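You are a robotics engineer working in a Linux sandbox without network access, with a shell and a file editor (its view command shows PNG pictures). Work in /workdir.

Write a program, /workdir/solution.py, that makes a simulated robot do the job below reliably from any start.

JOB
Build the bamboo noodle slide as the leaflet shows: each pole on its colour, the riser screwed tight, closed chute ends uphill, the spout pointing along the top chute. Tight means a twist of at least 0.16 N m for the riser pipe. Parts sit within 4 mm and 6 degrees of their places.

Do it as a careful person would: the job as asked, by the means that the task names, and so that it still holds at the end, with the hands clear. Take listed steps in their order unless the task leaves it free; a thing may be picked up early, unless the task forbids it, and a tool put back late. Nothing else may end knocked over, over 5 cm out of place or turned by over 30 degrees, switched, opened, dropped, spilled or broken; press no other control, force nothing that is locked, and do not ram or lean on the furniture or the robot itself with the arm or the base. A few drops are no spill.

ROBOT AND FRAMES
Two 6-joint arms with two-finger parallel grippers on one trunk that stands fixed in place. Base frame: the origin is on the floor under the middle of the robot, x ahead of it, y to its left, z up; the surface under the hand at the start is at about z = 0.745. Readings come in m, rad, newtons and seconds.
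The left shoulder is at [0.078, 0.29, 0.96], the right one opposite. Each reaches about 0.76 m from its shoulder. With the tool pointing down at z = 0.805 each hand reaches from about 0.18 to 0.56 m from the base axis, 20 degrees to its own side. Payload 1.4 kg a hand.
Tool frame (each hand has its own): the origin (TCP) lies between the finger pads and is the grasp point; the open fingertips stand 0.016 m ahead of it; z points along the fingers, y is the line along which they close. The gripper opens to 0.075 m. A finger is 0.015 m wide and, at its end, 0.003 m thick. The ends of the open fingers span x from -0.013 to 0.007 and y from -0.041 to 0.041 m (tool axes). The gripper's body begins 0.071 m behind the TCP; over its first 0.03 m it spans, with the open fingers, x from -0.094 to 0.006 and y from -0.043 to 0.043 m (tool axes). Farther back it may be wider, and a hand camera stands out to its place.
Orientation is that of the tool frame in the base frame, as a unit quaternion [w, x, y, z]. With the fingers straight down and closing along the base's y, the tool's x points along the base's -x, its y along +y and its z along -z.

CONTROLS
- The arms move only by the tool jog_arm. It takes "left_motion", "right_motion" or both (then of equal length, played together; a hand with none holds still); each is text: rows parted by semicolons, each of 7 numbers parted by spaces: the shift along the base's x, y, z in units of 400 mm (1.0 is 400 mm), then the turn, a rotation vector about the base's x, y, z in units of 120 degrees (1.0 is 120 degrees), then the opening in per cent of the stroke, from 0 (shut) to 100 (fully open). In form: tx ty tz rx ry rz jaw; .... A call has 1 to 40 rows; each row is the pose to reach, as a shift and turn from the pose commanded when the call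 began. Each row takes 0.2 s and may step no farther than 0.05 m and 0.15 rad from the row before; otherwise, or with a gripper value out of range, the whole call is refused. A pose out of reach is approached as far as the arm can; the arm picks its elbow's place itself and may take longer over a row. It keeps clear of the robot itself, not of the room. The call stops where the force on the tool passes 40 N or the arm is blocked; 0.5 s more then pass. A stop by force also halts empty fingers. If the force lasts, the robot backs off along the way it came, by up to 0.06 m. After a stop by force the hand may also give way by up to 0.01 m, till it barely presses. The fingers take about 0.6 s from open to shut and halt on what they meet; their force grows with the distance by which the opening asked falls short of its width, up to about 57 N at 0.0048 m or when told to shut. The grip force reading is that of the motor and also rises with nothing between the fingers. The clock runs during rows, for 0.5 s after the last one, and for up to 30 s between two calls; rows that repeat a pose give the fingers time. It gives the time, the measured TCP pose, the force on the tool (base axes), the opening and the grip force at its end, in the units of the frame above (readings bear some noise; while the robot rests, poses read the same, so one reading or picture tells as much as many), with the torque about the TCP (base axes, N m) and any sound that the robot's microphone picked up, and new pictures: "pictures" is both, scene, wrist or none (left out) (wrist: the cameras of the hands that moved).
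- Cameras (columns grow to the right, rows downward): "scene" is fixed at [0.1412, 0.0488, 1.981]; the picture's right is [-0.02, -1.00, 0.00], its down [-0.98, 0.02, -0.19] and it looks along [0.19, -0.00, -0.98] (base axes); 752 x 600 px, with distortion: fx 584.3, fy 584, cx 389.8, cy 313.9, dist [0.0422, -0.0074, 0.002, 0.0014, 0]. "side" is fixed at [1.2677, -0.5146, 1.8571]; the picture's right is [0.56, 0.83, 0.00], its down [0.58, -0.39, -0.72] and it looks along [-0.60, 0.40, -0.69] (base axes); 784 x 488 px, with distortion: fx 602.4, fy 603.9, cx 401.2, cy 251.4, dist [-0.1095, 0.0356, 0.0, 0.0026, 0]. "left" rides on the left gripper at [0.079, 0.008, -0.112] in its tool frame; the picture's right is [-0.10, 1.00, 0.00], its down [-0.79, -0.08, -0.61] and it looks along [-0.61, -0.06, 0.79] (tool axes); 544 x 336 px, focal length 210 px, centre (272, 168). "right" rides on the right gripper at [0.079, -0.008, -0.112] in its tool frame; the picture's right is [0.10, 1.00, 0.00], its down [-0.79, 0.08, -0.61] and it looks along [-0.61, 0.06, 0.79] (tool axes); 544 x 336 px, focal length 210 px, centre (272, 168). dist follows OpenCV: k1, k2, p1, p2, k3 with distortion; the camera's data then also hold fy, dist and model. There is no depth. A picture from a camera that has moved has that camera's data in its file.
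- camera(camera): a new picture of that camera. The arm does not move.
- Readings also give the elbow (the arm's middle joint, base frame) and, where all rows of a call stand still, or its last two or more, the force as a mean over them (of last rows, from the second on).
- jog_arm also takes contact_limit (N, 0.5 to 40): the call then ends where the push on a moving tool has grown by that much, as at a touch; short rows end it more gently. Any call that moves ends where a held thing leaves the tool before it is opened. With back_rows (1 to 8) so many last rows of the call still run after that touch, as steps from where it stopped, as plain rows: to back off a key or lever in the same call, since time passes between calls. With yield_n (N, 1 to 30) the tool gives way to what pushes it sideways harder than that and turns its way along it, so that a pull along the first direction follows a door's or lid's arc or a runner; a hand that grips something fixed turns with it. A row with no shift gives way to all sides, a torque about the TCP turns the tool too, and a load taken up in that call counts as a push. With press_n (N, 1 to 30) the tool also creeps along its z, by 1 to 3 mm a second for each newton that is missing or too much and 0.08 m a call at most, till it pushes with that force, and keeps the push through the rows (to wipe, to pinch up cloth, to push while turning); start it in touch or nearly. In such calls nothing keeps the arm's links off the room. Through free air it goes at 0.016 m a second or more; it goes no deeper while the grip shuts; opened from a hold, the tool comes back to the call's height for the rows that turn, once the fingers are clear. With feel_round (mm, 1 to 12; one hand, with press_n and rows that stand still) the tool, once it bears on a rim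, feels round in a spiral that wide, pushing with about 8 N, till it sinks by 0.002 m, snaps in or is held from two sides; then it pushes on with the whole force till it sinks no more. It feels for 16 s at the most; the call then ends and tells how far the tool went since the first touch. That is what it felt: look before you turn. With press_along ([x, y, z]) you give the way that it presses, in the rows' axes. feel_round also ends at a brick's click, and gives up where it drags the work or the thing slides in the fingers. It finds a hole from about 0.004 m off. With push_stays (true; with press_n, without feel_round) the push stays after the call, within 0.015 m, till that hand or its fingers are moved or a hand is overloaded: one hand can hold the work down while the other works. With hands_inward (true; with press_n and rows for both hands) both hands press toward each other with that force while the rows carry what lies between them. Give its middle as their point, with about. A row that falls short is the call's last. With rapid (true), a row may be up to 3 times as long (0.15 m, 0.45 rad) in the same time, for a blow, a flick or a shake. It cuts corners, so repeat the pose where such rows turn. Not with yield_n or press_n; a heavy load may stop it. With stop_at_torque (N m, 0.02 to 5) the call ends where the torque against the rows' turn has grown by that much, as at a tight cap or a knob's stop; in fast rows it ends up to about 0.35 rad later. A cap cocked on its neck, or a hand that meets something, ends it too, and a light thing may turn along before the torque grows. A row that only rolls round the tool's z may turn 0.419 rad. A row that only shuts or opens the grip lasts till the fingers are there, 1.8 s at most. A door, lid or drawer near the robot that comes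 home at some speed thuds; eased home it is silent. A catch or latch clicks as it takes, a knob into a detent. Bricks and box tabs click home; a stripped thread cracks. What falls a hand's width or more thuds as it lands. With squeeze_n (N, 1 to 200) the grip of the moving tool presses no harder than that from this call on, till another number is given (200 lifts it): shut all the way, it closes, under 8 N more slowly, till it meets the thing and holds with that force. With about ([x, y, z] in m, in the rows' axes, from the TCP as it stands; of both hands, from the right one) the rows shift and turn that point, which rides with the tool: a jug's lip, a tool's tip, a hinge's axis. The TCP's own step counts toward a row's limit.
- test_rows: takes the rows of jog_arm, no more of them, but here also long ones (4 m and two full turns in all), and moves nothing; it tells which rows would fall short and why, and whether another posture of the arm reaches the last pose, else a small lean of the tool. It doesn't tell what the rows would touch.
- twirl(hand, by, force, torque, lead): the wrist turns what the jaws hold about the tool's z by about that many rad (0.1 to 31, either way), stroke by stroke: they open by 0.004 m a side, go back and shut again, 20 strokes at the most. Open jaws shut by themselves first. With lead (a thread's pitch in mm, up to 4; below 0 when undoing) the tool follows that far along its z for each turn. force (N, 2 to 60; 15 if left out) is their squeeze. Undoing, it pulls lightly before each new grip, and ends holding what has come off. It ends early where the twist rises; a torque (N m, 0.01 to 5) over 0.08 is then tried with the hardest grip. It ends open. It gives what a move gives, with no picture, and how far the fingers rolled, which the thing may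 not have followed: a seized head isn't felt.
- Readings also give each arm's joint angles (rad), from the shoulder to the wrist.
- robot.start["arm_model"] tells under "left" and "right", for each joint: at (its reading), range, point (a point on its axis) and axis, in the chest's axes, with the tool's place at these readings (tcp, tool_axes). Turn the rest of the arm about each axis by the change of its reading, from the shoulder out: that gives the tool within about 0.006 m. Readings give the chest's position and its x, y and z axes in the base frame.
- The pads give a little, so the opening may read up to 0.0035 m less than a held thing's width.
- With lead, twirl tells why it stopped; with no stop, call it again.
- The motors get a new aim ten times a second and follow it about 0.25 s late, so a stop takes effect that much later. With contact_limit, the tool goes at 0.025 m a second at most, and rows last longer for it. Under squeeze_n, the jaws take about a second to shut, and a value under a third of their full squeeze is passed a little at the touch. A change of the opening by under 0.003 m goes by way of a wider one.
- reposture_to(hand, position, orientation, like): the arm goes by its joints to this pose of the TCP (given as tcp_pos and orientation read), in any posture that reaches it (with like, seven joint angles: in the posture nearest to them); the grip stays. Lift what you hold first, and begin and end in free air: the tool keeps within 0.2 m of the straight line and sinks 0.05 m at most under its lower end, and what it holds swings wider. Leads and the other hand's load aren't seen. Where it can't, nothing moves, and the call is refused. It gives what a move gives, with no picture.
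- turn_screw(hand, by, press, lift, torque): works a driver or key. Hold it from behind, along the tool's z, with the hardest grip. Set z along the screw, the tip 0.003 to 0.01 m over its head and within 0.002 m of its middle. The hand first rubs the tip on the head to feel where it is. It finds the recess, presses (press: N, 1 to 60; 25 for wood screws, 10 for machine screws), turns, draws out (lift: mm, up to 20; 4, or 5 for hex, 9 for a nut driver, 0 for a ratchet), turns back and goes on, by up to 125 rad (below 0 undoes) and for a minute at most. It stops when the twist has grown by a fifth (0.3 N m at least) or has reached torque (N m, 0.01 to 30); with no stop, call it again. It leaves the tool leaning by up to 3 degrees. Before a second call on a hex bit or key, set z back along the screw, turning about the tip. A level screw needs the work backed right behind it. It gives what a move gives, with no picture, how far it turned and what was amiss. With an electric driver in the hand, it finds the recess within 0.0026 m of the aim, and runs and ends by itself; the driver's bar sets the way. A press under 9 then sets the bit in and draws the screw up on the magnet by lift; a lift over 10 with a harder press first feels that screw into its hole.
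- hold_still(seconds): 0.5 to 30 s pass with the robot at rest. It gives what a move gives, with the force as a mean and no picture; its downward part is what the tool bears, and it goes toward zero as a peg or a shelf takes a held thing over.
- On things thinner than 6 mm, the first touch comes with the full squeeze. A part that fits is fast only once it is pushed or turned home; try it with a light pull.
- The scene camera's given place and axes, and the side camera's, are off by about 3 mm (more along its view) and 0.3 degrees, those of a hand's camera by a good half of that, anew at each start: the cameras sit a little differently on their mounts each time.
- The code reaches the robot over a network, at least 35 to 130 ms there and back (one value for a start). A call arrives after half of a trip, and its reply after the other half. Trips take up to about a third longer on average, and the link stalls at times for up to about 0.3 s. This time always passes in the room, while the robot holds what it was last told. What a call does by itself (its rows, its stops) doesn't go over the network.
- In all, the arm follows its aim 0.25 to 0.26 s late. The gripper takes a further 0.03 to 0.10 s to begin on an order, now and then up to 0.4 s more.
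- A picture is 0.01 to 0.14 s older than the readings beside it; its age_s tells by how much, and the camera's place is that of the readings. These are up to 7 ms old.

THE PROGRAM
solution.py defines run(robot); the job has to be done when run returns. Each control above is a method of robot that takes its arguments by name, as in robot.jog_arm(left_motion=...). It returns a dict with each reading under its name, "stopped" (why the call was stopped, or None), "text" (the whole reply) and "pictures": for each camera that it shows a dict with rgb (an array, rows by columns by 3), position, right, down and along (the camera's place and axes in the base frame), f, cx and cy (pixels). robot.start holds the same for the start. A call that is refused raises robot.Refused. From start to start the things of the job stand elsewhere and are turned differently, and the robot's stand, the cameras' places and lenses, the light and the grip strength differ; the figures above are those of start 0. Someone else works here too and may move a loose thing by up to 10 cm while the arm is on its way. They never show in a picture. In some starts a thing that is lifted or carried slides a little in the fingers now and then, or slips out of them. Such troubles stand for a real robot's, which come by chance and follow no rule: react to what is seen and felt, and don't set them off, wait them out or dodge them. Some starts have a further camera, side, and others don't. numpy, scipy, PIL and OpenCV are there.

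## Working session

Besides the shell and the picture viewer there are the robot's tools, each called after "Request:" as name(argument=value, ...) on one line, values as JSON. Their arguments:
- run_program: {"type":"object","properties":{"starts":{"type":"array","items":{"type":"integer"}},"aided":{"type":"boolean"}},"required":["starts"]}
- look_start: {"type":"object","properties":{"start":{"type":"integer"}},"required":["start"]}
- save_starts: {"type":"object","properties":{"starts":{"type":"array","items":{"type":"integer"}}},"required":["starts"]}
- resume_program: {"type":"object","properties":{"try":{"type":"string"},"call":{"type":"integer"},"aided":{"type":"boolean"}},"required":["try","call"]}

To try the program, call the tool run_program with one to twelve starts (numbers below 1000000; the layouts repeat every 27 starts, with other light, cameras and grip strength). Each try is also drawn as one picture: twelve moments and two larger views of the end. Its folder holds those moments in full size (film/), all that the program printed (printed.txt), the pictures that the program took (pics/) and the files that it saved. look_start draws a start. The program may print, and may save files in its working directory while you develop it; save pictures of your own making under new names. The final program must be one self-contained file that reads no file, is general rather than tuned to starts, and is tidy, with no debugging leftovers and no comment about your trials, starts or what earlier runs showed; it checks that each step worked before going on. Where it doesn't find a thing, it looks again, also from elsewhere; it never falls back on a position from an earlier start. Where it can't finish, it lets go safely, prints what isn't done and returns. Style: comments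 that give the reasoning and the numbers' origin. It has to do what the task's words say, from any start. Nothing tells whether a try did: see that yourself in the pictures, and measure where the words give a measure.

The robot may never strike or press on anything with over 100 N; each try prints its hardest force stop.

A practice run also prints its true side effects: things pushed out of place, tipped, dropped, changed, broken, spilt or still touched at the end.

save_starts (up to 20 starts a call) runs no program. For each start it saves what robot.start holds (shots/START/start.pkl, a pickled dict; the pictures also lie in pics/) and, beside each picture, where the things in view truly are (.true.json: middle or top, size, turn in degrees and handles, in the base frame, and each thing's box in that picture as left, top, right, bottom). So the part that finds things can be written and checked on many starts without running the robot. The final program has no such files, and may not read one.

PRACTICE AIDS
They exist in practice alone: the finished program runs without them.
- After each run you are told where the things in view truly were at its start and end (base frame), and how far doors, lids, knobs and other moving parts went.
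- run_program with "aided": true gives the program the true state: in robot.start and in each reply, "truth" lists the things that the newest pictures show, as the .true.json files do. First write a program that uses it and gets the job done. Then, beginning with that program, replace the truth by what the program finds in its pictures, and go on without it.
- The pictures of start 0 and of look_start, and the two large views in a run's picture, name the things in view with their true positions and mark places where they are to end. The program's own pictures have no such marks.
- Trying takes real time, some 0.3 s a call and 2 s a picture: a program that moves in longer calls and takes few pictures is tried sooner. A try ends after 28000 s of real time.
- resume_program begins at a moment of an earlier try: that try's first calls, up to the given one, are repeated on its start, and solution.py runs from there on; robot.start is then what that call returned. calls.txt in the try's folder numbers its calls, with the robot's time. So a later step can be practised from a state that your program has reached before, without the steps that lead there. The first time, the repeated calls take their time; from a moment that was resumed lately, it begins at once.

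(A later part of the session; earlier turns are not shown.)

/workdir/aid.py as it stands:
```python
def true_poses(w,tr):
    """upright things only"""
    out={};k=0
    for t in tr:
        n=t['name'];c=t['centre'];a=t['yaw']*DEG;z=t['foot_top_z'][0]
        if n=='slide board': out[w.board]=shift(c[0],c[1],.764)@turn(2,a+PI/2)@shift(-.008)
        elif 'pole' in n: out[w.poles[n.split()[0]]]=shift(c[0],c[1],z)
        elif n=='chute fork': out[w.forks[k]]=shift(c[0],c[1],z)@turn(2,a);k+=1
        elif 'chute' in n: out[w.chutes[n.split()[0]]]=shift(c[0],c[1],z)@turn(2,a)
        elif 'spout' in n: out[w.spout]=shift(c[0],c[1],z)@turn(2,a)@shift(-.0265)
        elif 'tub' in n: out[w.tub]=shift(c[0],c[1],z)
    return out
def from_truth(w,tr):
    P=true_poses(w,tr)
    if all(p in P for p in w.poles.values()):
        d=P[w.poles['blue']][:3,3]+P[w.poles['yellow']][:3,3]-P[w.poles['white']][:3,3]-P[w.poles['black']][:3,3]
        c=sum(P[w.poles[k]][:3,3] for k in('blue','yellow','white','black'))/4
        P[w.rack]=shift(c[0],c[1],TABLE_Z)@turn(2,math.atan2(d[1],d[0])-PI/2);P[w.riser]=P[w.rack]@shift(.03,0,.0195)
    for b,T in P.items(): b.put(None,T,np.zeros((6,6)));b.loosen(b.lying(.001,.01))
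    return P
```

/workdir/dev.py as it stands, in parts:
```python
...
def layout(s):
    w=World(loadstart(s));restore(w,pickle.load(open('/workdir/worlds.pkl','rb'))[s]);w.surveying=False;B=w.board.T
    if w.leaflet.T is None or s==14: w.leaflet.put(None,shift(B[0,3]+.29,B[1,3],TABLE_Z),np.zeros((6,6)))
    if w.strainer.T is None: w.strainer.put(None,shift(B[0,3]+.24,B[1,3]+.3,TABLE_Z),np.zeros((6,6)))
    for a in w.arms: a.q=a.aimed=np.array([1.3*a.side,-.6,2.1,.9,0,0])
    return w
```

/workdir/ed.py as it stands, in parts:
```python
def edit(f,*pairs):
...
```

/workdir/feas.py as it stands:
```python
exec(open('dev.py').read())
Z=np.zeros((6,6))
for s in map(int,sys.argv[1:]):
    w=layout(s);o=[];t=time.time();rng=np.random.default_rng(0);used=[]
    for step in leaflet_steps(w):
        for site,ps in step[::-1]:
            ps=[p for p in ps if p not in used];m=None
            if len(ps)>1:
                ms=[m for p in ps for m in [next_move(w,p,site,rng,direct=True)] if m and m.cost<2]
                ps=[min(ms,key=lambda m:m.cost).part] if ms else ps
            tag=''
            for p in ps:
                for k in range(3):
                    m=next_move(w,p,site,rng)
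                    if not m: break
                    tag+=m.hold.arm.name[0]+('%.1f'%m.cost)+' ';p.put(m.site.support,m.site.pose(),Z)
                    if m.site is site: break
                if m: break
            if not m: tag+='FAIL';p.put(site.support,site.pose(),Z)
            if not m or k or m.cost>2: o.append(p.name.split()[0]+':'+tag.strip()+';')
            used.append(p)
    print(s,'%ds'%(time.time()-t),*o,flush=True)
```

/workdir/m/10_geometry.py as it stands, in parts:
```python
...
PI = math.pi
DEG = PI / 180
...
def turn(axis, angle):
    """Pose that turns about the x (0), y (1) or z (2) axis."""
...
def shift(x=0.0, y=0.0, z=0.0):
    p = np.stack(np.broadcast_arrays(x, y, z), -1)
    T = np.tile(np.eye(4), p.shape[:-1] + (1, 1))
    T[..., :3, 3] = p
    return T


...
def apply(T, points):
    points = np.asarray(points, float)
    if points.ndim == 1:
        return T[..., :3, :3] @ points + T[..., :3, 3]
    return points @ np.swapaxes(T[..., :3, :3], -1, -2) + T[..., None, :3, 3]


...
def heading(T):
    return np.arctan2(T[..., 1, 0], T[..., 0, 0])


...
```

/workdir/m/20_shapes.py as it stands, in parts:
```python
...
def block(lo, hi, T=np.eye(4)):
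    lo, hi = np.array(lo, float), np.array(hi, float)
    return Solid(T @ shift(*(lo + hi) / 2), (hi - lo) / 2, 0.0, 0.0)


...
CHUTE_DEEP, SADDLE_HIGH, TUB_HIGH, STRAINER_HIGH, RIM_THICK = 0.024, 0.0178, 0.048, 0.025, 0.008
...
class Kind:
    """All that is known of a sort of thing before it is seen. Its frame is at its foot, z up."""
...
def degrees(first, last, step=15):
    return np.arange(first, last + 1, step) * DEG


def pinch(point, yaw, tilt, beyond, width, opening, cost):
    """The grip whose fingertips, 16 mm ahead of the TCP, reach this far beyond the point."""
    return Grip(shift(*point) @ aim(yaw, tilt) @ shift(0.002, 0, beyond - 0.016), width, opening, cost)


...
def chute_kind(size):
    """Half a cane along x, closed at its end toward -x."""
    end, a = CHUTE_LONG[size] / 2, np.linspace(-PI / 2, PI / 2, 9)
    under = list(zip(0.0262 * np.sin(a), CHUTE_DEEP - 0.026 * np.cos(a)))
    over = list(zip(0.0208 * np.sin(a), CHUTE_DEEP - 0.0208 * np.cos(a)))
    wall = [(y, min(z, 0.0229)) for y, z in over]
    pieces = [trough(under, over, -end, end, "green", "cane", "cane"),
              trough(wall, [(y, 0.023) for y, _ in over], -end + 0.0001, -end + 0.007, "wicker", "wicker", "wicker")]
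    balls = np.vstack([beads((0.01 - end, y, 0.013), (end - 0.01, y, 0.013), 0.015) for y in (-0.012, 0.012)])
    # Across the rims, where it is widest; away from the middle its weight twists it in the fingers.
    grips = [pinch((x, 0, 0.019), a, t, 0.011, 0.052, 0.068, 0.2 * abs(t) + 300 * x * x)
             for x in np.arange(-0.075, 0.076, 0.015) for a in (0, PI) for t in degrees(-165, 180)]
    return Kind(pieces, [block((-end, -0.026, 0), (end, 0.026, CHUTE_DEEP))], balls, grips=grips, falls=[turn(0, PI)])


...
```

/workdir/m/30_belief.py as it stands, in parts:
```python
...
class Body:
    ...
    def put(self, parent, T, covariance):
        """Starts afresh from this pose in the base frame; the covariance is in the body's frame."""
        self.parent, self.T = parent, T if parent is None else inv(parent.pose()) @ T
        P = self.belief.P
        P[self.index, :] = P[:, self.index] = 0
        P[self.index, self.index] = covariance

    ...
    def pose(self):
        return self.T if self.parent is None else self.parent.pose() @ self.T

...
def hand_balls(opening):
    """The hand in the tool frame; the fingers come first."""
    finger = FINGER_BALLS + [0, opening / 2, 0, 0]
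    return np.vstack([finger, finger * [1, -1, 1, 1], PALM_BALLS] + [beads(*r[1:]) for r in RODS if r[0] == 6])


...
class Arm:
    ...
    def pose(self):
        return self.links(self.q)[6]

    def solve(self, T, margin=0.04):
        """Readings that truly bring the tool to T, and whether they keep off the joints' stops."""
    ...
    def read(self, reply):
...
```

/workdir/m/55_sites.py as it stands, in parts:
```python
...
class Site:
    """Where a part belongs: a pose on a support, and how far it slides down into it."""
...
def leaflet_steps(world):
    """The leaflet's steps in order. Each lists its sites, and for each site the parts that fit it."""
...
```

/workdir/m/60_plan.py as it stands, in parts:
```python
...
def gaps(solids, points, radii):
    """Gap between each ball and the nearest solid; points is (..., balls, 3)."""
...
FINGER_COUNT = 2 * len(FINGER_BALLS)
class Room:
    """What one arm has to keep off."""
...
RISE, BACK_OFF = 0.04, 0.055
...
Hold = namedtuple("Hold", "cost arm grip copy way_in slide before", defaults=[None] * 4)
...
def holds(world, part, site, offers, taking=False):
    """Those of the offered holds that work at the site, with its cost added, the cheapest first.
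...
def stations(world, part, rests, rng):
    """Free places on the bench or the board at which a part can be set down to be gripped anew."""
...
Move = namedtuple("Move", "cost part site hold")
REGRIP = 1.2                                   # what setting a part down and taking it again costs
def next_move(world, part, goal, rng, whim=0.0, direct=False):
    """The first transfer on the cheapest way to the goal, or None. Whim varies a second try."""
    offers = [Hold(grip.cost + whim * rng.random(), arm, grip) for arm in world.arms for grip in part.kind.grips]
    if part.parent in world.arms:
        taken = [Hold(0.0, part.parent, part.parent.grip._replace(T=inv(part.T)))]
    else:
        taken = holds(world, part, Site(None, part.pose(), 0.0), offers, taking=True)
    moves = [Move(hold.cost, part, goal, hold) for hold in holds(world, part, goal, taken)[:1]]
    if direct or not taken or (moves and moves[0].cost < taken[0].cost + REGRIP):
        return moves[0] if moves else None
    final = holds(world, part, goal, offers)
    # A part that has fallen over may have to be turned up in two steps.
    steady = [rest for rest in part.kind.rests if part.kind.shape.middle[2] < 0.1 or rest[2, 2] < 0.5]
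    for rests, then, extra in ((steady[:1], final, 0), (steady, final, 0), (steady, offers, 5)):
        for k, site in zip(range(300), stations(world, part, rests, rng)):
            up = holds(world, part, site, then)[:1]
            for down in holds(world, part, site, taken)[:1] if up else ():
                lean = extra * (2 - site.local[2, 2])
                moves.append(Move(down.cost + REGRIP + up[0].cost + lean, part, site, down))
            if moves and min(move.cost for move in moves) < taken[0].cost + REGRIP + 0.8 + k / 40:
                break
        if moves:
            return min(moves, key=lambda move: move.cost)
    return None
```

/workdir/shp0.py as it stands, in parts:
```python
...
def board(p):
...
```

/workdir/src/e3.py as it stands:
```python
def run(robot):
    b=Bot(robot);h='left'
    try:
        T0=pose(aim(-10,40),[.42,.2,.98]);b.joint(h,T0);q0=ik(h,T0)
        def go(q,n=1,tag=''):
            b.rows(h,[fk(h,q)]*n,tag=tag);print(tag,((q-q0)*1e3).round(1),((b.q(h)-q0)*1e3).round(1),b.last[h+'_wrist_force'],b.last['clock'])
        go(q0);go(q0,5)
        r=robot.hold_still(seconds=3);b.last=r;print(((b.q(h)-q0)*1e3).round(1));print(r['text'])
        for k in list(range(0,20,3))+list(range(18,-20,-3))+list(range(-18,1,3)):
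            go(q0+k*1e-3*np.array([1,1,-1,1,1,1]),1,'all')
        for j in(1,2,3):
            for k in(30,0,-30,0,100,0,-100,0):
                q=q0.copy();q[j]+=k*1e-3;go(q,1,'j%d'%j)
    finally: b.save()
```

```bash
cd /workdir; cat dev.py; cat ed.py; sed -i '/^Hold = namedtuple("Hold", "arm grip copy way_in")/,/^class Hands/{/^class Hands/!d}' m/75_hands.py; export OMP_NUM_THREADS=1; (timeout 550 python3 feas.py $(seq 0 2 26) > v/f0.txt 2>&1 &) ; timeout 550 python3 feas.py $(seq 1 2 26) > v/f1.txt 2>&1; sleep 10; cat v/f0.txt v/f1.txt
```

```text
import glob,pickle,json,time,sys
for f in sorted(glob.glob('/workdir/m/[1-8]*.py')): exec(compile(open(f).read(),f,'exec'))
exec(open('/workdir/rec.py').read());exec(open('/workdir/aid.py').read())
def loadstart(s): return pickle.load(open(f'/workdir/shots/{s}/start.pkl','rb'))
def truth(s):
    T={}
    for f in glob.glob(f'/workdir/shots/{s}/pics/*.true.json'):
        for t in json.load(open(f))['things']: T[(t['name'],tuple(t['centre']))]=t
    return list(T.values())
def sheet(ims,cols,out='/workdir/v/m.png'):
    h=max(i.shape[0] for i in ims);w=max(i.shape[1] for i in ims);W=np.zeros((h*((len(ims)+cols-1)//cols),w*cols,3),np.uint8)
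    for k,i in enumerate(ims): W[k//cols*h:k//cols*h+i.shape[0],k%cols*w:k%cols*w+i.shape[1]]=i
    cv2.imwrite(out,W)

import functools
@functools.cache
def trace(run):
    f=open(glob.glob('/workdir/runs/'+run+'*/trace.pkl')[0],'rb');out=[]
    while True:
        try: out.append(pickle.load(f))
        except Exception: return out
def rundir(run): return glob.glob('/workdir/runs/'+run+'*')[0]
_P={}
def pic(run,n,cam):
    if (run,cam) not in _P:
        calls=[e[1] for e in trace(run) if e[0]=='call' and e[2]=='camera' and e[3]['camera']==cam]
        fs=sorted(glob.glob('%s/pics/*_%s.png'%(rundir(run),cam)),key=lambda f:int(f.split('/')[-1].split('_')[0]))
        _P[run,cam]=dict(zip(calls,fs[len(fs)-len(calls):]))
    p=_P[run,cam][n][:-4];d=json.load(open(p+'.json'));d['rgb']=cv2.imread(p+'.png')[:,:,::-1];return d
def world_of(run,s):
    st=loadstart(int(rundir(run).split('start')[-1].split('_')[0])%27)
    P,out,_=pickle.loads(zlib.decompress(s))
    if not any(d['name']=='side' for d in out): del st['pictures']['side']
    w=World(st);restore(w,s);return w
def view_of(w,run,e):
    v=View(pic(run,e[1],e[2]),w.cameras[e[2]]);v.robot=w.robot_shapes(v.camera);return v
def layout(s):
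    w=World(loadstart(s));restore(w,pickle.load(open('/workdir/worlds.pkl','rb'))[s]);w.surveying=False;B=w.board.T
    if w.leaflet.T is None or s==14: w.leaflet.put(None,shift(B[0,3]+.29,B[1,3],TABLE_Z),np.zeros((6,6)))
    if w.strainer.T is None: w.strainer.put(None,shift(B[0,3]+.24,B[1,3]+.3,TABLE_Z),np.zeros((6,6)))
    for a in w.arms: a.q=a.aimed=np.array([1.3*a.side,-.6,2.1,.9,0,0])
    return w
def edit(f,*pairs):
    f='/workdir/m/'+[x for x in __import__('os').listdir('/workdir/m') if x.startswith(str(f))][0] if isinstance(f,int) else f
    s=open(f).read()
    for a,b in pairs:
        if isinstance(a,tuple):
            assert s.count(a[0])==1,(f,a,s.count(a[0]));i=s.index(a[0]);j=s.index(a[1],i) if a[1] else len(s);s=s[:i]+b+s[j:];continue
        assert s.count(a)==1,(f,a,s.count(a))
        s=s.replace(a,b)
    open(f,'w').write(s)
0 4s long:l2.5 l1.2; spout:r2.7 l1.1;
2 3s short:l1.8 l0.4; long:l2.0 l0.7; spout:r5.8 l2.0;
4 7s short:l2.1 l0.7; long:l3.1 l1.7; spout:r6.4 r4.2 l1.1;
6 17s fork:r4.7 r0.7; short:l2.2 l0.5; long:l2.5 l1.2; spout:r6.5 r6.4 r6.4;
8 9s short:l2.2 l0.9; long:l4.8 l2.7 r1.3; spout:r6.4 r5.1 l2.0;
10 4s medium:l4.4 r2.9; long:l2.1; spout:r2.8 l1.1;
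12 3s fork:r3.7 l1.3; long:l2.0 l0.7; spout:r2.8 l1.4;
14 3s fork:r2.9 l0.7; fork:r4.1 l0.7; spout:r4.0 l1.0;
16 13s short:l2.3 l0.7; long:l3.8 r2.4; spout:r6.7 r6.4 r5.5;
18 2s fork:r4.3; spout:r2.6 l1.1;
20 3s fork:r2.5 l0.9; long:l2.4 l1.0; spout:r2.5 l1.0;
1 7s fork:r2.6 l1.1; medium:l4.0 r2.6; short:l1.8 r0.4; long:l1.9 l0.6; spout:r4.8 l2.7;
3 2s fork:r3.5 l1.1; fork:r2.2; spout:r3.1 l1.7;
5 3s medium:l3.0; long:l1.9 l0.6; spout:r3.0 l1.3;
7 15s fork:r6.5 l2.1; fork:r2.4; long:l2.5 l1.0; spout:r6.4 r6.5 r6.4;
9 4s fork:l2.4; medium:l4.1 r2.6; long:l1.9 l0.6; spout:r3.0 l1.4;
11 3s fork:r3.7 l1.3; spout:r2.7 l1.4;
13 2s fork:r4.7 l0.7; spout:l3.1 l1.4;
15 3s short:l3.0 r1.5; long:l3.4 r2.1; spout:r3.3 l0.9;
17 3s fork:r3.9 l1.3; short:l1.8 l0.4; long:l2.2 l0.9; spout:r2.7 l1.4;
19 8s fork:r4.0 r0.7; short:l1.8 l0.4; spout:r6.4 r2.4 l1.1;
21 3s fork:r2.7; short:l3.2 r1.9; long:l4.9 r3.6; spout:r3.1 l0.8;
23 3s fork:r4.3 r0.7; spout:r2.6 l1.0;
25 14s fork:r5.6 l1.3; fork:r3.8; long:l6.4 l6.4 l6.4; spout:r5.5 l2.1;
```

View /workdir/start0/pics/000_side.png

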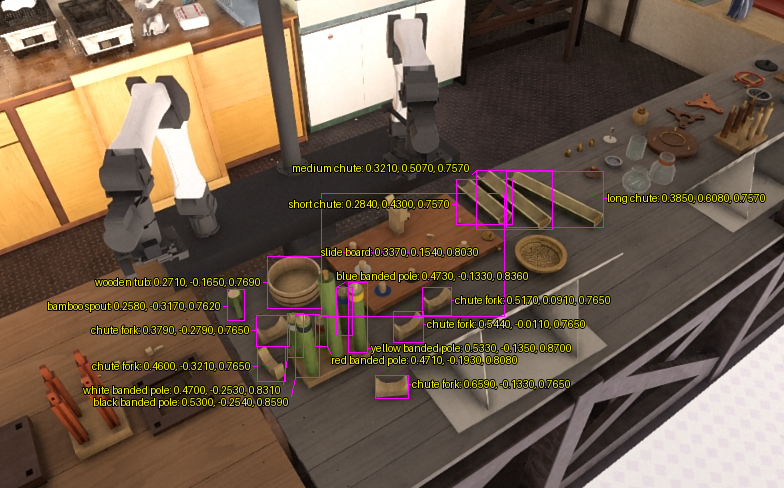

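```bash
cd /workdir; tail -3 v/f0.txt; cat > t.py <<'E'
exec(open('dev.py').read())
Z=np.zeros((6,6))
import itertools
for s in map(int,sys.argv[2:]):
    w=layout(s);rng=np.random.default_rng(0);used=[];steps=leaflet_steps(w)
    for step in steps:
        for site,ps in step:
            p=[p for p in ps if p not in used][0]
            if p.name.startswith(sys.argv[1]): break
            p.put(site.support,site.pose(),Z);used.append(p)
        else: continue
        break
    offers=[Hold(g.cost,a,g) for a in w.arms for g in p.kind.grips]
    taken=holds(w,p,Site(None,p.pose(),0),offers,True);final=holds(w,p,site,offers)
    print(s,'board',w.board.T[:2,3],'part',p.pose()[:2,3],heading(p.pose()).round(2),'taken',len(taken),[(h.arm.name[0],h.cost.round(1)) for h in taken[:1]],'final',len(final),[(h.arm.name[0],h.cost.round(1),h.grip.T[:3,2].round(2).tolist()) for h in final[:3]])
    n=np.zeros(4);t=time.time();xy=[]
    for st in itertools.islice(stations(w,p,p.kind.rests[:1],rng),300):
        d=bool(holds(w,p,st,taken));u=bool(holds(w,p,st,final));l=any(h.arm.side>0 for h in holds(w,p,st,offers))
        n+=[d,u,d and l,1]
        if d and l: xy.append(st.local[:2,3])
    print(n,time.time()-t,np.array(xy[:6]).round(2).tolist())
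E
export OMP_NUM_THREADS=1; python3 t.py spout 6 7 16 & python3 t.py long 25 8 21; wait
```

```text
22 14s fork:r5.2 r2.0; fork:r4.3 r0.7; long:l6.4 l6.4 l6.4; spout:r3.8 l2.4;
24 4s medium:l4.3 r2.7; short:l2.0 l0.6; spout:r3.1 l1.3;
26 3s fork:r3.7 l1.3; long:l2.2 l0.8; spout:r2.8 l1.4;
25 board [0.421  0.1123] part [0.395 0.565] 3.0 taken 51 [('l', 0.1)] final 0 []
[38.  0. 38. 76.] 2.2363834381103516 [[0.5, 0.51], [0.55, 0.47], [0.47, 0.53], [0.48, 0.49], [0.52, 0.43], [0.48, 0.46]]
8 board [ 0.33  -0.012] part [0.335 0.484] -2.95 taken 42 [('l', 0.1)] final 13 [('r', 0.1, [-0.5, 0.0, -0.87]), ('r', 0.2, [-0.5, 0.0, -0.87]), ('r', 0.2, [-0.5, 0.0, -0.87])]
[ 68.   5.  68. 130.] 5.808320760726929 [[0.41, 0.38], [0.46, 0.34], [0.38, 0.4], [0.38, 0.37], [0.51, 0.29], [0.43, 0.31]]
21 board [ 0.396  -0.0369] part [0.449 0.393] -3.12 taken 45 [('l', 0.1)] final 7 [('r', 0.3, [-0.71, 0.0, -0.71]), ('r', 0.6, [-0.71, 0.0, -0.71]), ('r', 0.8, [-0.5, 0.0, -0.87])]
[ 53.   0.  53. 120.] 3.913412094116211 [[0.48, 0.36], [0.52, 0.32], [0.44, 0.38], [0.45, 0.35], [0.57, 0.26], [0.5, 0.28]]
6 board [0.296  0.0044] part [ 0.1908 -0.4473] -0.14 taken 17 [('r', 0.2)] final 17 [('l', 0.5, [0.84, 0.22, -0.5]), ('r', 0.6, [-0.84, 0.22, -0.5]), ('l', 0.6, [0.84, 0.22, -0.5])]
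[ 76.  85.   2. 300.] 7.973843097686768 [[0.48, 0.05], [0.31, -0.31]]
7 board [ 0.336  -0.0003] part [ 0.2156 -0.4263] 0.09 taken 21 [('r', 0.1)] final 14 [('l', 0.5, [0.84, 0.22, -0.5]), ('l', 0.6, [0.61, 0.35, -0.71]), ('l', 0.7, [0.75, 0.43, -0.5])]
[ 77.  71.   0. 300.] 7.871891021728516 []
16 board [ 0.31   -0.0129] part [ 0.1903 -0.4106] -0.24 taken 10 [('r', 0.4)] final 19 [('l', 0.6, [0.84, 0.22, -0.5]), ('r', 0.6, [-0.84, 0.22, -0.5]), ('l', 0.6, [0.93, 0.25, -0.26])]
[ 64. 112.   0. 300.] 6.752168416976929 []
```

```bash
cd /workdir; cat > t2.py <<'E'
exec(open('dev.py').read())
Z=np.zeros((6,6))
for s in map(int,sys.argv[2:]):
    w=layout(s);rng=np.random.default_rng(0);used=[];steps=leaflet_steps(w)
    for step in steps:
        for site,ps in step:
            p=[p for p in ps if p not in used][0]
            if p.name.startswith(sys.argv[1]): break
            p.put(site.support,site.pose(),Z);used.append(p)
        else: continue
        break
    print(s,site.pose()[:3,3])
    for a in w.arms:
        G=np.array([g.T for g in p.kind.grips]);tools=site.pose()@G
        q,ok=a.solve(tools,.06);room=Room(w,a,[p],alone=True)
        gap=room.gap(q[ok],.068)
        q2,ok2=a.solve(shift(z=RISE)@tools,.03)
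        print(a.name,ok.sum(),(gap>.002).sum(),(ok&ok2).sum())
        for k in np.flatnonzero(ok):
            if abs(G[k][0,3])<.012: print('  ',tools[k][:3,2].round(2),tools[k][:3,0].round(2),q[k].round(2),room.gap(q[k],.068).round(3),ok2[k])
E
export OMP_NUM_THREADS=1; python3 t2.py long 25 8
```

```text
25 [0.509  0.1114 0.9676]
left 61 6 42
   [-0.03 -0.8  -0.6 ] [ 0.02  0.6  -0.8 ] [-0.17  0.73  0.91  1.31  0.92  1.34] -0.01 False
   [-0.03 -0.93 -0.37] [ 0.01  0.37 -0.93] [-0.1   0.7   1.1   1.16  1.19  1.39] -0.006 True
   [-0.03 -0.99 -0.12] [ 0.    0.12 -0.99] [-0.06  0.71  1.25  1.    1.45  1.39] -0.031 True
   [-0.03 -0.99 -0.12] [-0.   -0.12  0.99] [-0.03  0.86  1.32  0.96  1.46 -1.57] -0.055 True
   [-0.03 -0.93 -0.37] [-0.01 -0.37  0.93] [-0.04  0.8   1.24  1.09  1.19 -1.57] -0.049 True
   [-0.03 -0.8  -0.6 ] [-0.02 -0.6   0.8 ] [-0.06  0.75  1.14  1.2   0.93 -1.62] -0.024 True
   [-0.02 -0.62 -0.79] [-0.03 -0.79  0.62] [-0.11  0.75  0.99  1.33  0.67 -1.67] -0.011 False
   [-0.02 -0.62 -0.79] [ 0.03  0.79 -0.62] [-0.29  0.84  0.63  1.47  0.64  1.25] 0.011 False
   [-0.03 -0.8  -0.6 ] [ 0.02  0.6  -0.8 ] [-0.2   0.72  0.93  1.25  0.91  1.29] 0.002 True
   [-0.03 -0.93 -0.37] [ 0.01  0.37 -0.93] [-0.14  0.68  1.14  1.06  1.18  1.3 ] -0.01 True
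   [-0.03 -0.99 -0.12] [ 0.    0.12 -0.99] [-0.09  0.64  1.38  0.68  1.44  1.14] -0.019 True
   [-0.03 -0.99 -0.12] [-0.   -0.12  0.99] [-0.07  0.79  1.46  0.61  1.45 -1.84] -0.042 True
   [-0.03 -0.93 -0.37] [-0.01 -0.37  0.93] [-0.07  0.77  1.29  0.99  1.19 -1.66] -0.048 True
   [-0.03 -0.8  -0.6 ] [-0.02 -0.6   0.8 ] [-0.1   0.74  1.17  1.14  0.93 -1.67] -0.028 True
right 38 2 33
   [ 0.03  0.92 -0.39] [-0.01 -0.39 -0.92] [ 0.57  0.83  0.97  0.41 -0.86 -0.52] -0.006 True
   [ 0.03  0.99 -0.14] [-0.   -0.14 -0.99] [ 0.53  0.76  1.35 -0.3  -0.99 -0.22] -0.026 True
   [0.03 0.99 0.12] [ 0.    0.12 -0.99] [ 0.51  0.87  1.49 -1.04 -1.01  0.19] -0.015 True
   [ 0.03  0.92 -0.39] [-0.01 -0.39 -0.92] [ 0.54  0.79  1.04  0.39 -0.88 -0.54] -0.007 True
   [ 0.03  0.99 -0.14] [-0.   -0.14 -0.99] [ 0.51  0.73  1.41 -0.32 -1.01 -0.23] -0.03 True
   [0.03 0.99 0.12] [ 0.    0.12 -0.99] [ 0.49  0.85  1.54 -1.08 -1.04  0.2 ] -0.014 True
8 [ 0.418  -0.0098  0.9676]
left 61 11 54
   [ 0.   -0.39 -0.92] [-0.    0.92 -0.39] [-0.67  0.73  0.77  1.38  0.31  0.86] 0.027 False
   [ 0.   -0.62 -0.79] [-0.    0.79 -0.62] [-0.59  0.51  1.19  1.01  0.54  0.87] -0.003 True
   [ 0.  -0.8 -0.6] [-0.   0.6 -0.8] [-0.51  0.38  1.51  0.67  0.78  0.82] -0.01 True
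   [ 0.   -0.93 -0.37] [-0.    0.37 -0.93] [-0.44  0.3   1.79  0.22  1.    0.67] -0.006 True
   [ 0.   -0.99 -0.12] [-0.    0.12 -0.99] [-0.39  0.33  2.06 -0.52  1.17  0.28] -0.031 True
   [ 0.   -0.39 -0.92] [-0.    0.92 -0.39] [-0.69  0.79  0.66  1.41  0.31  0.83] 0.036 False
   [ 0.   -0.62 -0.79] [-0.    0.79 -0.62] [-0.62  0.54  1.15  1.01  0.53  0.84] 0.011 True
   [ 0.  -0.8 -0.6] [-0.   0.6 -0.8] [-0.54  0.4   1.48  0.64  0.76  0.78] 0.002 True
   [ 0.   -0.93 -0.37] [-0.    0.37 -0.93] [-0.47  0.33  1.77  0.18  0.97  0.63] -0.01 True
   [ 0.   -0.99 -0.12] [-0.    0.12 -0.99] [-0.42  0.35  2.04 -0.55  1.13  0.26] -0.019 True
right 70 23 64
   [ 0.    0.37 -0.93] [-0.   -0.93 -0.37] [ 0.66  0.72  0.77  1.4  -0.3  -0.87] 0.04 False
   [ 0.   0.6 -0.8] [-0.  -0.8 -0.6] [ 0.58  0.5   1.19  1.05 -0.53 -0.89] 0.04 True
   [ 0.    0.79 -0.62] [-0.   -0.62 -0.79] [ 0.5   0.37  1.49  0.72 -0.77 -0.85] 0.033 True
   [ 0.    0.92 -0.39] [-0.   -0.39 -0.92] [ 0.42  0.29  1.77  0.3  -1.   -0.72] -0.006 True
   [ 0.    0.99 -0.14] [-0.   -0.14 -0.99] [ 0.37  0.3   2.05 -0.42 -1.18 -0.35] -0.026 True
   [ 0.    0.37 -0.93] [-0.   -0.93 -0.37] [ 0.63  0.66  0.87  1.36 -0.31 -0.9 ] 0.04 False
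   [ 0.   0.6 -0.8] [-0.  -0.8 -0.6] [ 0.55  0.47  1.24  1.05 -0.54 -0.92] 0.04 True
   [ 0.    0.79 -0.62] [-0.   -0.62 -0.79] [ 0.46  0.35  1.52  0.74 -0.78 -0.89] 0.033 True
   [ 0.    0.92 -0.39] [-0.   -0.39 -0.92] [ 0.39  0.28  1.79  0.33 -1.02 -0.76] -0.007 True
   [ 0.    0.99 -0.14] [-0.   -0.14 -0.99] [ 0.33  0.29  2.06 -0.38 -1.21 -0.39] -0.03 True
```

```bash
cd /workdir; cat > t.py <<'E'
exec(open('ed.py').read())
edit(20,("""    return Kind(pieces, [block((-end, -0.026, 0), (end, 0.026, CHUTE_DEEP))], balls, grips=grips""",
"""    # High up and far out the hand has to lean across it. It then pinches the near wall, where that
    # slopes by 20 degrees.
    for side in (1, -1):
        wall_frame = shift(z=CHUTE_DEEP) @ turn(0, side * 20 * DEG) @ shift(y=-side * 0.023)
        level = [pinch((x, 0, 0), a, t, 0.008, 0.0065, 0.023, 0.6 + 0.3 * abs(t) + 300 * x * x)
                 for x in np.arange(-0.045, 0.046, 0.015) for a in (0, PI) for t in degrees(-45, 45)]
        grips += [grip._replace(T=wall_frame @ grip.T) for grip in level]
    return Kind(pieces, [block((-end, -0.026, 0), (end, 0.026, CHUTE_DEEP))], balls, grips=grips"""))
edit(60,(("    final = holds(world, part, goal, offers)\n",None),'''    onward = holds(world, part, goal, offers)
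    steady = [rest for rest in part.kind.rests if part.kind.shape.middle[2] < 0.1 or rest[2, 2] < 0.5]
    # Each round allows for one more change of grip.
    for rests in (steady[:1], steady, steady):
        further = {}
        for k, site in zip(range(300), stations(world, part, rests, rng)):
            for up in holds(world, part, site, onward)[:1]:
                moves += [Move(down.cost + REGRIP + up.cost, part, site, down) for down in holds(world, part, site, taken)[:1]]
                for hold in [] if moves else holds(world, part, site, offers):
                    cost = min(hold.cost + REGRIP + up.cost, further.get(id(hold.before), Hold(np.inf, None, None)).cost)
                    further[id(hold.before)] = hold.before._replace(cost=cost)
            if moves and min(move.cost for move in moves) < taken[0].cost + REGRIP + 0.8 + k / 40:
                break
        if moves:
            return min(moves, key=lambda move: move.cost)
        onward = onward + list(further.values())
    return None
'''))
E
python3 t.py; export OMP_NUM_THREADS=1; (timeout 550 python3 feas.py $(seq 0 2 26) > v/f0.txt 2>&1 &) ; timeout 550 python3 feas.py $(seq 1 2 26) > v/f1.txt 2>&1; sleep 30; cat v/f0.txt v/f1.txt
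```

```text
0 3s long:l2.5 l1.2; spout:r2.7 l1.0;
2 6s short:l1.8 l0.4; long:l2.0 l0.6; spout:r4.5 l3.0 l0.8;
4 5s short:l2.1 l0.7; long:l2.7 l1.4; spout:r2.8 l1.4;
6 7s fork:r4.7 r0.7; short:l2.7 l1.0; long:l2.6 l1.1; spout:r6.1 l4.4 l0.8;
8 3s long:l2.6 l1.3; spout:r4.7 l1.7;
10 3s long:l2.0 l0.7; spout:r2.9 l1.1;
12 4s fork:r3.7 l1.3; long:l2.0 l0.7; spout:r2.7 l1.3;
14 3s fork:r2.9 l0.7; fork:r4.1 l0.7; spout:r3.8 l1.0;
16 9s long:l3.4 l1.2; spout:r6.9 r5.0 l2.0;
18 5s fork:r4.3; spout:r4.8 l3.1 l1.1;
20 2s fork:r2.5 l0.9; long:l2.2 l0.9; spout:r2.5 l1.0;
22 3s fork:r5.2 r2.0; fork:r4.3 r0.7; long:l2.9 l1.5; spout:r3.0 l0.9;
24 2s medium:l2.5; short:l1.7 l0.4; spout:r3.1 l1.8;
26 4s fork:r3.7 l1.3; long:l2.1 l0.8; spout:r3.2 l1.9;
1 4s fork:r2.6 l1.1; short:l1.8 l0.3; long:l2.0 l0.6; spout:r3.5 l1.8;
3 3s fork:r3.5 l1.1; fork:r2.2; spout:r3.4 l1.8;
5 12s long:l2.0 l0.7; spout:r5.2 r2.7 l1.3;
7 7s fork:r6.5 l2.1; fork:r2.4; long:l2.5 l1.0; spout:r5.4 r4.2 l0.8;
9 2s fork:l2.4; long:l2.0 l0.7; spout:r3.0 l1.4;
11 3s fork:r3.7 l1.3; spout:r3.1 l1.4;
13 2s fork:r4.7 l0.7; spout:l3.1 l1.4;
15 3s short:l2.4; long:l3.4 r2.1; spout:r5.4 l1.7;
17 3s fork:r3.9 l1.3; short:l1.8 l0.4; long:l2.3 l0.9; spout:r3.1 l1.8;
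19 2s fork:r4.0 r0.7; short:l2.1 l0.4; spout:r3.7 l2.4;
21 3s fork:r2.7; long:l3.8 l2.4; spout:r3.3 l1.5;
23 3s fork:r4.3 r0.7; spout:r3.0 l1.4;
25 6s fork:r5.6 l1.3; fork:r3.8; long:l2.5 l1.2; spout:r5.3 l3.8 l1.7;
```

```bash
cd /workdir; cat > t2.py <<'E'
exec(open('dev.py').read())
Z=np.zeros((6,6))
for s in range(0,27,2):
    w=layout(s);site,(p,)=leaflet_steps(w)[0][0]
    m=next_move(w,p,site,np.random.default_rng(0));h=m.hold
    o=[s,site.pose()[:2,3].round(2),h.arm.name[0],'z%.3f'%h.grip.T[2,3],'tilt%d'%(np.arccos(-h.grip.T[2,2])/DEG),'c%.1f'%m.cost]
    p.put(site.support,site.pose(),Z)
    for a in w.arms:
        G=np.array([g.T for g in p.kind.grips]);yaws=degrees(-180,175,5)
        q,ok=a.solve(site.pose()@turn(2,yaws)[:,None]@G,.12);ok[ok]=Room(w,a,[p],alone=True).gap(q[ok],.05)>.012
        n=ok.sum(0)
        for k in np.argsort(-n)[:2]: o.append('%s:%d(z%.2f,t%d)'%(a.name[0],n[k]*5,G[k][2,3],np.arccos(-G[k][2,2])/DEG))
    print(*o)
E
export OMP_NUM_THREADS=1; python3 t2.py; grep -n "" runs/012_start0/log.txt | head -40; cat runs/012_start0/printed.txt | head
```

```text
0 [0.41 0.34] l z0.248 tilt75 c0.2 l:185(z0.07,t45) l:185(z0.10,t45) r:65(z0.22,t105) r:65(z0.25,t105)
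2 [0.37 0.24] r z0.249 tilt59 c0.1 l:180(z0.17,t45) l:180(z0.10,t45) r:130(z0.25,t90) r:130(z0.22,t90)
4 [0.4 0.2] r z0.249 tilt59 c0.1 l:185(z0.07,t45) l:185(z0.10,t45) r:130(z0.25,t90) r:130(z0.22,t90)
6 [0.39 0.18] r z0.249 tilt59 c0.1 l:180(z0.17,t45) l:180(z0.10,t45) r:135(z0.10,t75) r:135(z0.12,t75)
8 [0.42 0.17] r z0.249 tilt59 c0.1 l:185(z0.07,t45) l:185(z0.10,t45) r:130(z0.25,t90) r:130(z0.22,t90)
10 [0.37 0.32] l z0.248 tilt75 c0.2 l:175(z0.17,t45) l:175(z0.10,t45) r:95(z0.22,t105) r:95(z0.22,t90)
12 [0.42 0.28] r z0.248 tilt75 c0.2 l:180(z0.17,t45) l:180(z0.10,t45) r:105(z0.17,t90) r:105(z0.15,t90)
14 [0.39 0.34] l z0.248 tilt75 c0.2 l:180(z0.17,t45) l:180(z0.10,t45) r:70(z0.22,t105) r:70(z0.22,t90)
16 [0.4  0.17] r z0.249 tilt59 c0.1 l:185(z0.07,t45) l:185(z0.10,t45) r:135(z0.17,t75) r:135(z0.20,t75)
18 [0.38 0.28] l z0.248 tilt75 c0.2 l:180(z0.17,t45) l:180(z0.10,t45) r:120(z0.17,t90) r:120(z0.15,t90)
20 [0.44 0.33] l z0.248 tilt75 c0.2 l:185(z0.07,t45) l:185(z0.10,t45) r:65(z0.22,t105) r:65(z0.25,t105)
22 [0.46 0.2 ] r z0.248 tilt75 c0.2 l:185(z0.07,t45) l:185(z0.05,t45) r:130(z0.22,t90) r:130(z0.20,t90)
24 [0.38 0.22] r z0.249 tilt59 c0.1 l:180(z0.17,t45) l:180(z0.10,t45) r:130(z0.25,t90) r:130(z0.22,t90)
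26 [0.44 0.24] r z0.248 tilt75 c0.2 l:185(z0.07,t45) l:185(z0.10,t45) r:125(z0.17,t90) r:125(z0.15,t90)
1:[29 62s] pregrasp blue pole (133.3678, 154)
2:[31 65s] at [ 0.0015  0.0007 -0.0023 -0.0032  0.0003 -0.0019]
3:[35 69s] at [ 0.0009 -0.      0.001   0.0014  0.0023 -0.0013] [1.4 0.5 0. ]
4:[36 70s] shut 0.0281 0.03 [1.06 0.79 0.27] 56.5
5:[40 72s] lifted 0.0281 [-1.  -0.1 -2.1] [-0.0019  0.     -0.0018 -0.0023 -0.0006  0.0071] [(99.1635, 139), None, (20.8153, 33)]
6:[45 77s] watch 14 [0.0008 0.0008 0.0008] 0.0012
7:[49 83s] hover [-0.8573 -2.6404 34.8265] [-0.0569  0.0943] [0.44   0.2807 0.2379] [(105.7509, 144), (51.3024, 56)]
8:[55 87s] hover [ 0.4846  1.4311 31.7248] [-0.162  -0.3407] [0.3388 0.2527 0.2149] [(105.1791, 144), (48.8439, 57)]
9:[59 90s] hover [-0.5924  0.3414 31.3131] [-0.1181 -0.0532] [0.2783 0.2283 0.1899] [(107.5279, 145), (79.4823, 89)]
10:[59 90s] MARK hover blue pole
11:[59 90s] line 19.0474 heading -166.0600 grip [0.0791 0.0006 0.0849]
12:[67 98s] (0, 0, 0, 4, 0) (-0.2  0.1   2.7| 0.1  0.0) (-0.5  0.6  -3.0| 0.1 -0.2) (-0.5  0.6  -3.1| 0.1 -0.2) (-0.5  0.7  -6.2|-0.1 -0.3) (-0.6  0.4 -10.6|-0.1 -0.3) IN [ 0.5 -0.3  1. ]
13:[75 108s] (0, 2, 0, 4, 0) ( 2.6  0.2   2.9|-0.0 -0.1) ( 0.3 -2.0   1.2| 0.6  0.3) ( 0.6 -1.8   0.9| 0.5  0.2) ( 0.9 -1.5  -0.3| 0.5  0.2) (-0.7  0.2  -3.0| 0.6  0.1) no [-1.  -0.1  0.3]
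14:[85 119s] (0, 3, 0, 3, 4) ( 2.4 -0.3   4.1| 0.1 -0.0) ( 0.6 -1.1  -0.6| 0.3  0.1) (-0.6  0.7  -2.7| 0.0 -0.3) (-1.0  0.4  -4.0| 0.0 -0.3) (-1.2  0.5  -9.2| 0.1 -0.2) IN [-0.8  0.2  0.1]
15:[93 129s] (0, 4, 0, 2, 6) ( 4.3 -0.4   3.5| 0.2 -0.0) ( 3.9 -1.3   0.6| 0.5  0.2) (-0.2 -2.3   1.3| 0.7  0.3) (-1.4 -2.3   0.9| 0.8  0.3) (-2.1 -3.7   0.1| 1.3  0.5) no [-3.  -3.6  2.4]
16:[96 131s]   slip [ 0.0712  0.0062 -0.1115  1.2313 -0.2972 -4.6516]
17:[104 150s] (8, 3, 0, 4, 6) ( 2.4 -0.3   3.3| 8.2 -0.0) ( 1.6 -0.6  -2.5| 8.3  0.1) (-1.0  1.0  -6.1| 8.1 -0.3) (-1.2  0.4  -6.6| 0.2 -0.4) (-0.8  0.3  -9.8| 0.2 -0.3) IN [-0.1 -0.1  0.9]
18:[114 170s] (8, 6, 0, 4, 6) ( 6.5  0.6   3.7| 8.1 -0.1) ( 4.1 -1.3   0.7| 8.4  0.2) ( 1.1 -0.4  -1.6| 8.3 -0.2) (-0.0  0.1  -3.8| 0.5 -0.2) (-1.2 -0.1  -5.3| 0.5 -0.2) IN [-0.2  0.1  0.2]
19:[124 192s] (8, 0, 0, 4, 6) ( 2.0  1.3   1.1| 7.5 -0.3) ( 0.2  0.8  -3.4| 7.6 -0.2) (-1.3  1.0  -7.8| 7.2 -0.2) (-1.4  0.4  -9.2|-0.6 -0.2) ( 0.4 -0.5 -13.3|-0.6 -0.0) IN [ 1.4  0.7 -1.1]
20:[132 211s] (8, 3, 3, 4, 6) ( 2.9  3.0   3.6| 8.3  0.3) ( 0.1  0.8   2.0| 9.0  0.6) (-1.3  2.5  -1.6| 8.7  0.2) (-2.3  0.2  -1.5| 1.0  0.1) (-1.1 -0.4  -3.7| 1.0  0.2) no [-0.2  0.6  1.1]
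21:[135 212s]   slip [ 0.0515 -0.0467  0.0083  0.6061 -0.1779 -3.488 ]
22:[144 233s] (8, 3, -3, 4, 6) ( 3.0 -2.2   1.8| 7.9 -0.2) ( 0.4 -3.7   0.1| 8.5  0.1) (-2.1 -3.1   0.5| 8.5 -0.3) (-3.5 -4.3   0.0| 0.6 -0.1) (-6.1 -4.9   0.1| 1.3  0.4) no [0.9 1.2 3.8]
23:[153 252s] (8, 6, 3, 4, 6) ( 6.4  2.6   4.0| 8.1  0.2) ( 3.3  1.2  -1.4| 8.3  0.2) ( 0.6  1.5  -2.8| 8.3  0.1) (-1.1  1.3  -5.6| 0.6 -0.3) (-0.5  0.6  -9.4| 0.4 -0.5) IN [-0.7 -0.7 -0.4]
24:[159 269s] (8, 6, -3, 4, 6) ( 6.4 -2.6   3.6| 7.7 -0.2) ( 5.8 -4.2   1.4| 8.1  0.1) ( 2.7 -3.9  -0.1| 8.1 -0.0) (-1.7 -6.4   0.1| 1.3  0.1) no [-1.8 -1.1  0. ]
25:[168 288s] (8, -2, 0, 4, 6) (-3.0  0.5   3.8| 8.1 -0.2) (-5.4 -0.9   1.2| 8.4 -0.2) (-8.0 -0.6   1.5| 8.4 -0.4) (-11.9 -2.8   0.3| 1.4 -0.2) no [-2.3 -2.4  0. ]
26:[171 290s]   slip [ 0.0058 -0.0026 -0.0137  0.836   1.1961 -2.7541]
27:[180 306s] (5, 3, 0, 3, 6) ( 2.0 -0.4   4.0| 5.3  0.2) ( 1.0 -0.9   1.0| 5.6  0.4) (-1.3  0.1  -1.3| 5.3  0.1) (-1.8  0.7  -2.7| 0.4 -0.2) (-1.1  0.9  -7.2| 0.5 -0.1) IN [1.8 3.5 1.2]
28:[188 322s] (5, 5, 2, 3, 6) ( 5.7  2.0   3.9| 5.1  0.0) ( 4.2  1.1   2.4| 5.5  0.2) ( 1.5  2.3  -1.3| 5.1  0.0) (-1.3  1.6  -2.6| 1.0 -0.2) (-1.0  0.0  -6.1| 0.8  0.0) IN [1.1 1.9 2.2]
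29:[197 338s] (5, 5, -2, 3, 6) ( 4.5 -1.9   4.0| 5.2 -0.0) ( 2.4 -3.4   3.0| 5.6  0.2) (-0.1 -2.2   2.7| 5.5 -0.3) (-0.7 -0.1  -5.4| 0.7 -0.9) (-0.8 -0.1  -9.7| 0.4 -0.7) IN [0.5 0.4 0. ]
30:[205 354s] (5, 1, 0, 3, 6) ( 1.1 -0.4   3.3| 5.2 -0.1) (-0.5 -1.5   2.4| 5.6  0.2) (-1.3  0.6  -2.9| 5.1 -0.4) (-1.5  0.5  -4.2| 0.3 -0.6) (-0.8  0.0  -8.1| 0.5 -0.3) IN [0.  1.9 0. ]
31:[208 356s]   slip [ 0.305  -0.0304  0.1318 -0.0863  3.1057 -1.4619]
32:[213 364s] [-0.357   2.6129 29.1394] [0.9 0.  1.4]
33:[214 365s] [ 0.9006 -0.4016 23.455 ] [-1.5 -2.2  0.7]
34:[215 372s] [ 0.9724 -0.073  22.7241] [-1.6 -2.  -1.7]
35:[216 373s] [ 0.6424  0.3499 20.2367] [0.1 1.2 0.7]
36:[217 375s] [0.6241 0.6266 5.9147] [0.1 0.1 1.2]
37:[218 376s] [0.6316 0.6662 3.2989] [-0.7  1.4  2.2]
38:[220 376s] [0.5067 0.1608 3.1572]
39:[225 380s] RESULT [ 0.3256 -0.0369  0.3038]
40:[228 393s] MARK forks
```

```bash
cd /workdir; cat > t2.py <<'E'
exec(open('dev.py').read())
Z=np.zeros((6,6))
for s in range(0,27,4):
    w=layout(s);site,(p,)=leaflet_steps(w)[0][0]
    o=[s,site.pose()[:2,3].round(2)]
    p.put(site.support,site.pose(),Z);body=hand_balls(0.)[FINGER_COUNT:]
    for a in w.arms[:1]:
        G=np.array([g.T for g in p.kind.grips]);yaws=degrees(-180,175,5)
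        G=G[gaps(p.kind.solids,apply(G,body[:,:3]),body[:,3]).min(-1)>.008]
        q,ok=a.solve(site.pose()@turn(2,yaws)[:,None]@G,.12);ok[ok]=Room(w,a,[p],alone=True).gap(q[ok],.05)>.012
        n=ok.sum(0)
        for k in np.argsort(-n)[:9]: o.append('%d(z%.2f,t%.0f)'%(n[k]*5,G[k][2,3],np.arccos(-G[k][2,2])/DEG))
    print(*o)
E
export OMP_NUM_THREADS=1; python3 t2.py; cat x/e3.py | head -60
```

```text
0 [0.41 0.34] 165(z0.17,t60) 165(z0.20,t45) 155(z0.22,t45) 155(z0.20,t60) 150(z0.22,t60) 145(z0.25,t60) 145(z0.25,t30) 145(z0.25,t45) 145(z0.20,t75)
4 [0.4 0.2] 165(z0.17,t60) 165(z0.20,t45) 155(z0.22,t45) 155(z0.20,t60) 150(z0.22,t60) 145(z0.25,t60) 145(z0.25,t30) 145(z0.25,t45) 140(z0.20,t75)
8 [0.42 0.17] 165(z0.17,t60) 165(z0.20,t45) 155(z0.22,t45) 155(z0.22,t60) 155(z0.20,t60) 145(z0.25,t60) 145(z0.25,t30) 145(z0.25,t45) 145(z0.20,t75)
12 [0.42 0.28] 170(z0.20,t45) 160(z0.22,t45) 160(z0.20,t60) 160(z0.17,t60) 150(z0.22,t60) 150(z0.25,t45) 145(z0.25,t60) 145(z0.25,t30) 140(z0.20,t75)
16 [0.4  0.17] 165(z0.17,t60) 165(z0.20,t45) 155(z0.22,t45) 155(z0.22,t60) 155(z0.20,t60) 145(z0.25,t60) 145(z0.25,t30) 145(z0.25,t45) 145(z0.20,t75)
20 [0.44 0.33] 165(z0.17,t60) 165(z0.20,t45) 155(z0.22,t45) 155(z0.20,t60) 150(z0.22,t60) 145(z0.25,t60) 145(z0.25,t30) 145(z0.25,t45) 145(z0.20,t75)
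24 [0.38 0.22] 170(z0.20,t45) 160(z0.22,t45) 160(z0.17,t60) 155(z0.20,t60) 150(z0.22,t60) 150(z0.25,t30) 150(z0.25,t45) 145(z0.25,t60) 135(z0.20,t75)
import traceback
def trials(rig,part,site,hold,plan):
    w=rig.world;arm=hold.arm
    tool,eyes=rig.hover(part,site,hold);mark(w,'hover '+part.name)
    C=part.kind.copies[hold.copy];S=site.pose()
    u=apply(inv(S),arm.links(arm.q)[3][:3,3]);th=math.atan2(norm(u[:2]),u[2]);a=math.atan2(u[1],u[0]);U=turn(2,a)
    say('line',th/DEG,'heading',a/DEG,'grip',part.T[:3,3])
    def at(d,e,z,al): return site.pose()@U@shift(d/1e3,e/1e3,site.depth+z/1e3)@turn(1,al*DEG)@inv(U)@C@inv(part.T)
    def state():
        m=inv(U)@site.miss(part);return '(%4.1f %4.1f %5.1f|%4.1f %4.1f)'%(*(m[:3,3]-site.depth*UP)*1e3,*m[:2,2]/DEG)
    for k,(al,d,e,de,s) in enumerate(plan):
        rig.glide(arm,at(d,e,9,al));rig.settle(arm,at(d,e,3.5,al),part.T[:3,3],.0009);o=[state()]
        for p in ((d,e,-de,al),(d-s,e,-de,al),(d-s,e,-de-2,0)):
            rig.glide(arm,at(*p),.004);o.append(state())
        z=site.miss(part)[2,3]-site.depth
        if norm(site.miss(part)[:2,3])<.006: rig.glide(arm,at(0,0,-11,0),.004);o.append(state())
        z=site.miss(part)[2,3]-site.depth
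        say((al,d,e,de,s),*o,'IN' if z<-.005 and len(o)==5 else 'no',arm.force)
        m=inv(U)@site.miss(part);rig.glide(arm,at(0,0,12,0))
        if k%4==3:
            T=part.T.copy();part.loosen(part.own(spread(.0005,.0002,.0005,.005,.03,.01),arm.pose()));rig.look(*eyes);say('  slip',untwist(part.T@inv(T))*1e3)
    return at,eyes
def run(robot):
    rig=begin(robot,Hands);w=rig.world
    try:
        part=w.poles['blue'];site=Site(w.board,shift(*PEGS['blue']),PEG_HIGH)
        R=w.arms[1];a,b=Holds(w,R,part,part.pose()),Holds(w,R,part,site.pose());g=(a.best+b.best).argmin()
        rig.take(part,hold_of(a,g));hold=hold_of(b,g)
        plan=[(0,0,0,4,0),(0,2,0,4,0),(0,3,0,3,4),(0,4,0,2,6)]+[(8,d,e,4,6) for d,e in((3,0),(6,0),(0,0),(3,3),(3,-3),(6,3),(6,-3),(-2,0))]+[(5,d,e,3,6) for d,e in((3,0),(5,2),(5,-2),(1,0))]
        at,eyes=trials(rig,part,site,hold,plan)
        rig.settle(R,at(3,0,3.5,8),part.T[:3,3],.0009)
        for p in((3,0,-4,8),(-3,0,-4,8),(-3,0,-6,0),(0,0,-11,0),(0,0,-26,0),(0,0,-30,0)): rig.glide(R,at(*p),.005);say(site.miss(part)[:3,3]*1e3,R.force)
        rig.look(*eyes);say(site.miss(part)[:3,3]*1e3);rig.release(part,site,hold);rig.look(*eyes);say('RESULT',site.miss(part)[:3,3]*1e3)
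        for arm in w.arms: rig.park(arm)
        mark(w,'forks')
        site=Site(part,shift(z=POLE_LONG['blue']),PIN_HIGH)
        c=[(direct(w,f,site),f) for f in w.forks];p,part=min([x for x in c if x[0]],key=lambda x:x[0][0])
        rig.take(part,p[1])
        plan=[(0,0,0,4,0),(0,2,0,4,0),(0,3,0,3,4),(0,4,0,2,6)]+[(10,d,e,4,6) for d,e in((2,0),(4,0),(0,0),(2,2),(2,-2),(4,2),(4,-2),(-1,0))]+[(15,d,e,4,6) for d,e in((2,0),(4,2),(4,-2),(1,0))]
        trials(rig,part,site,p[2],plan)
    except Trouble: note(traceback.format_exc())
    finally: done()
```

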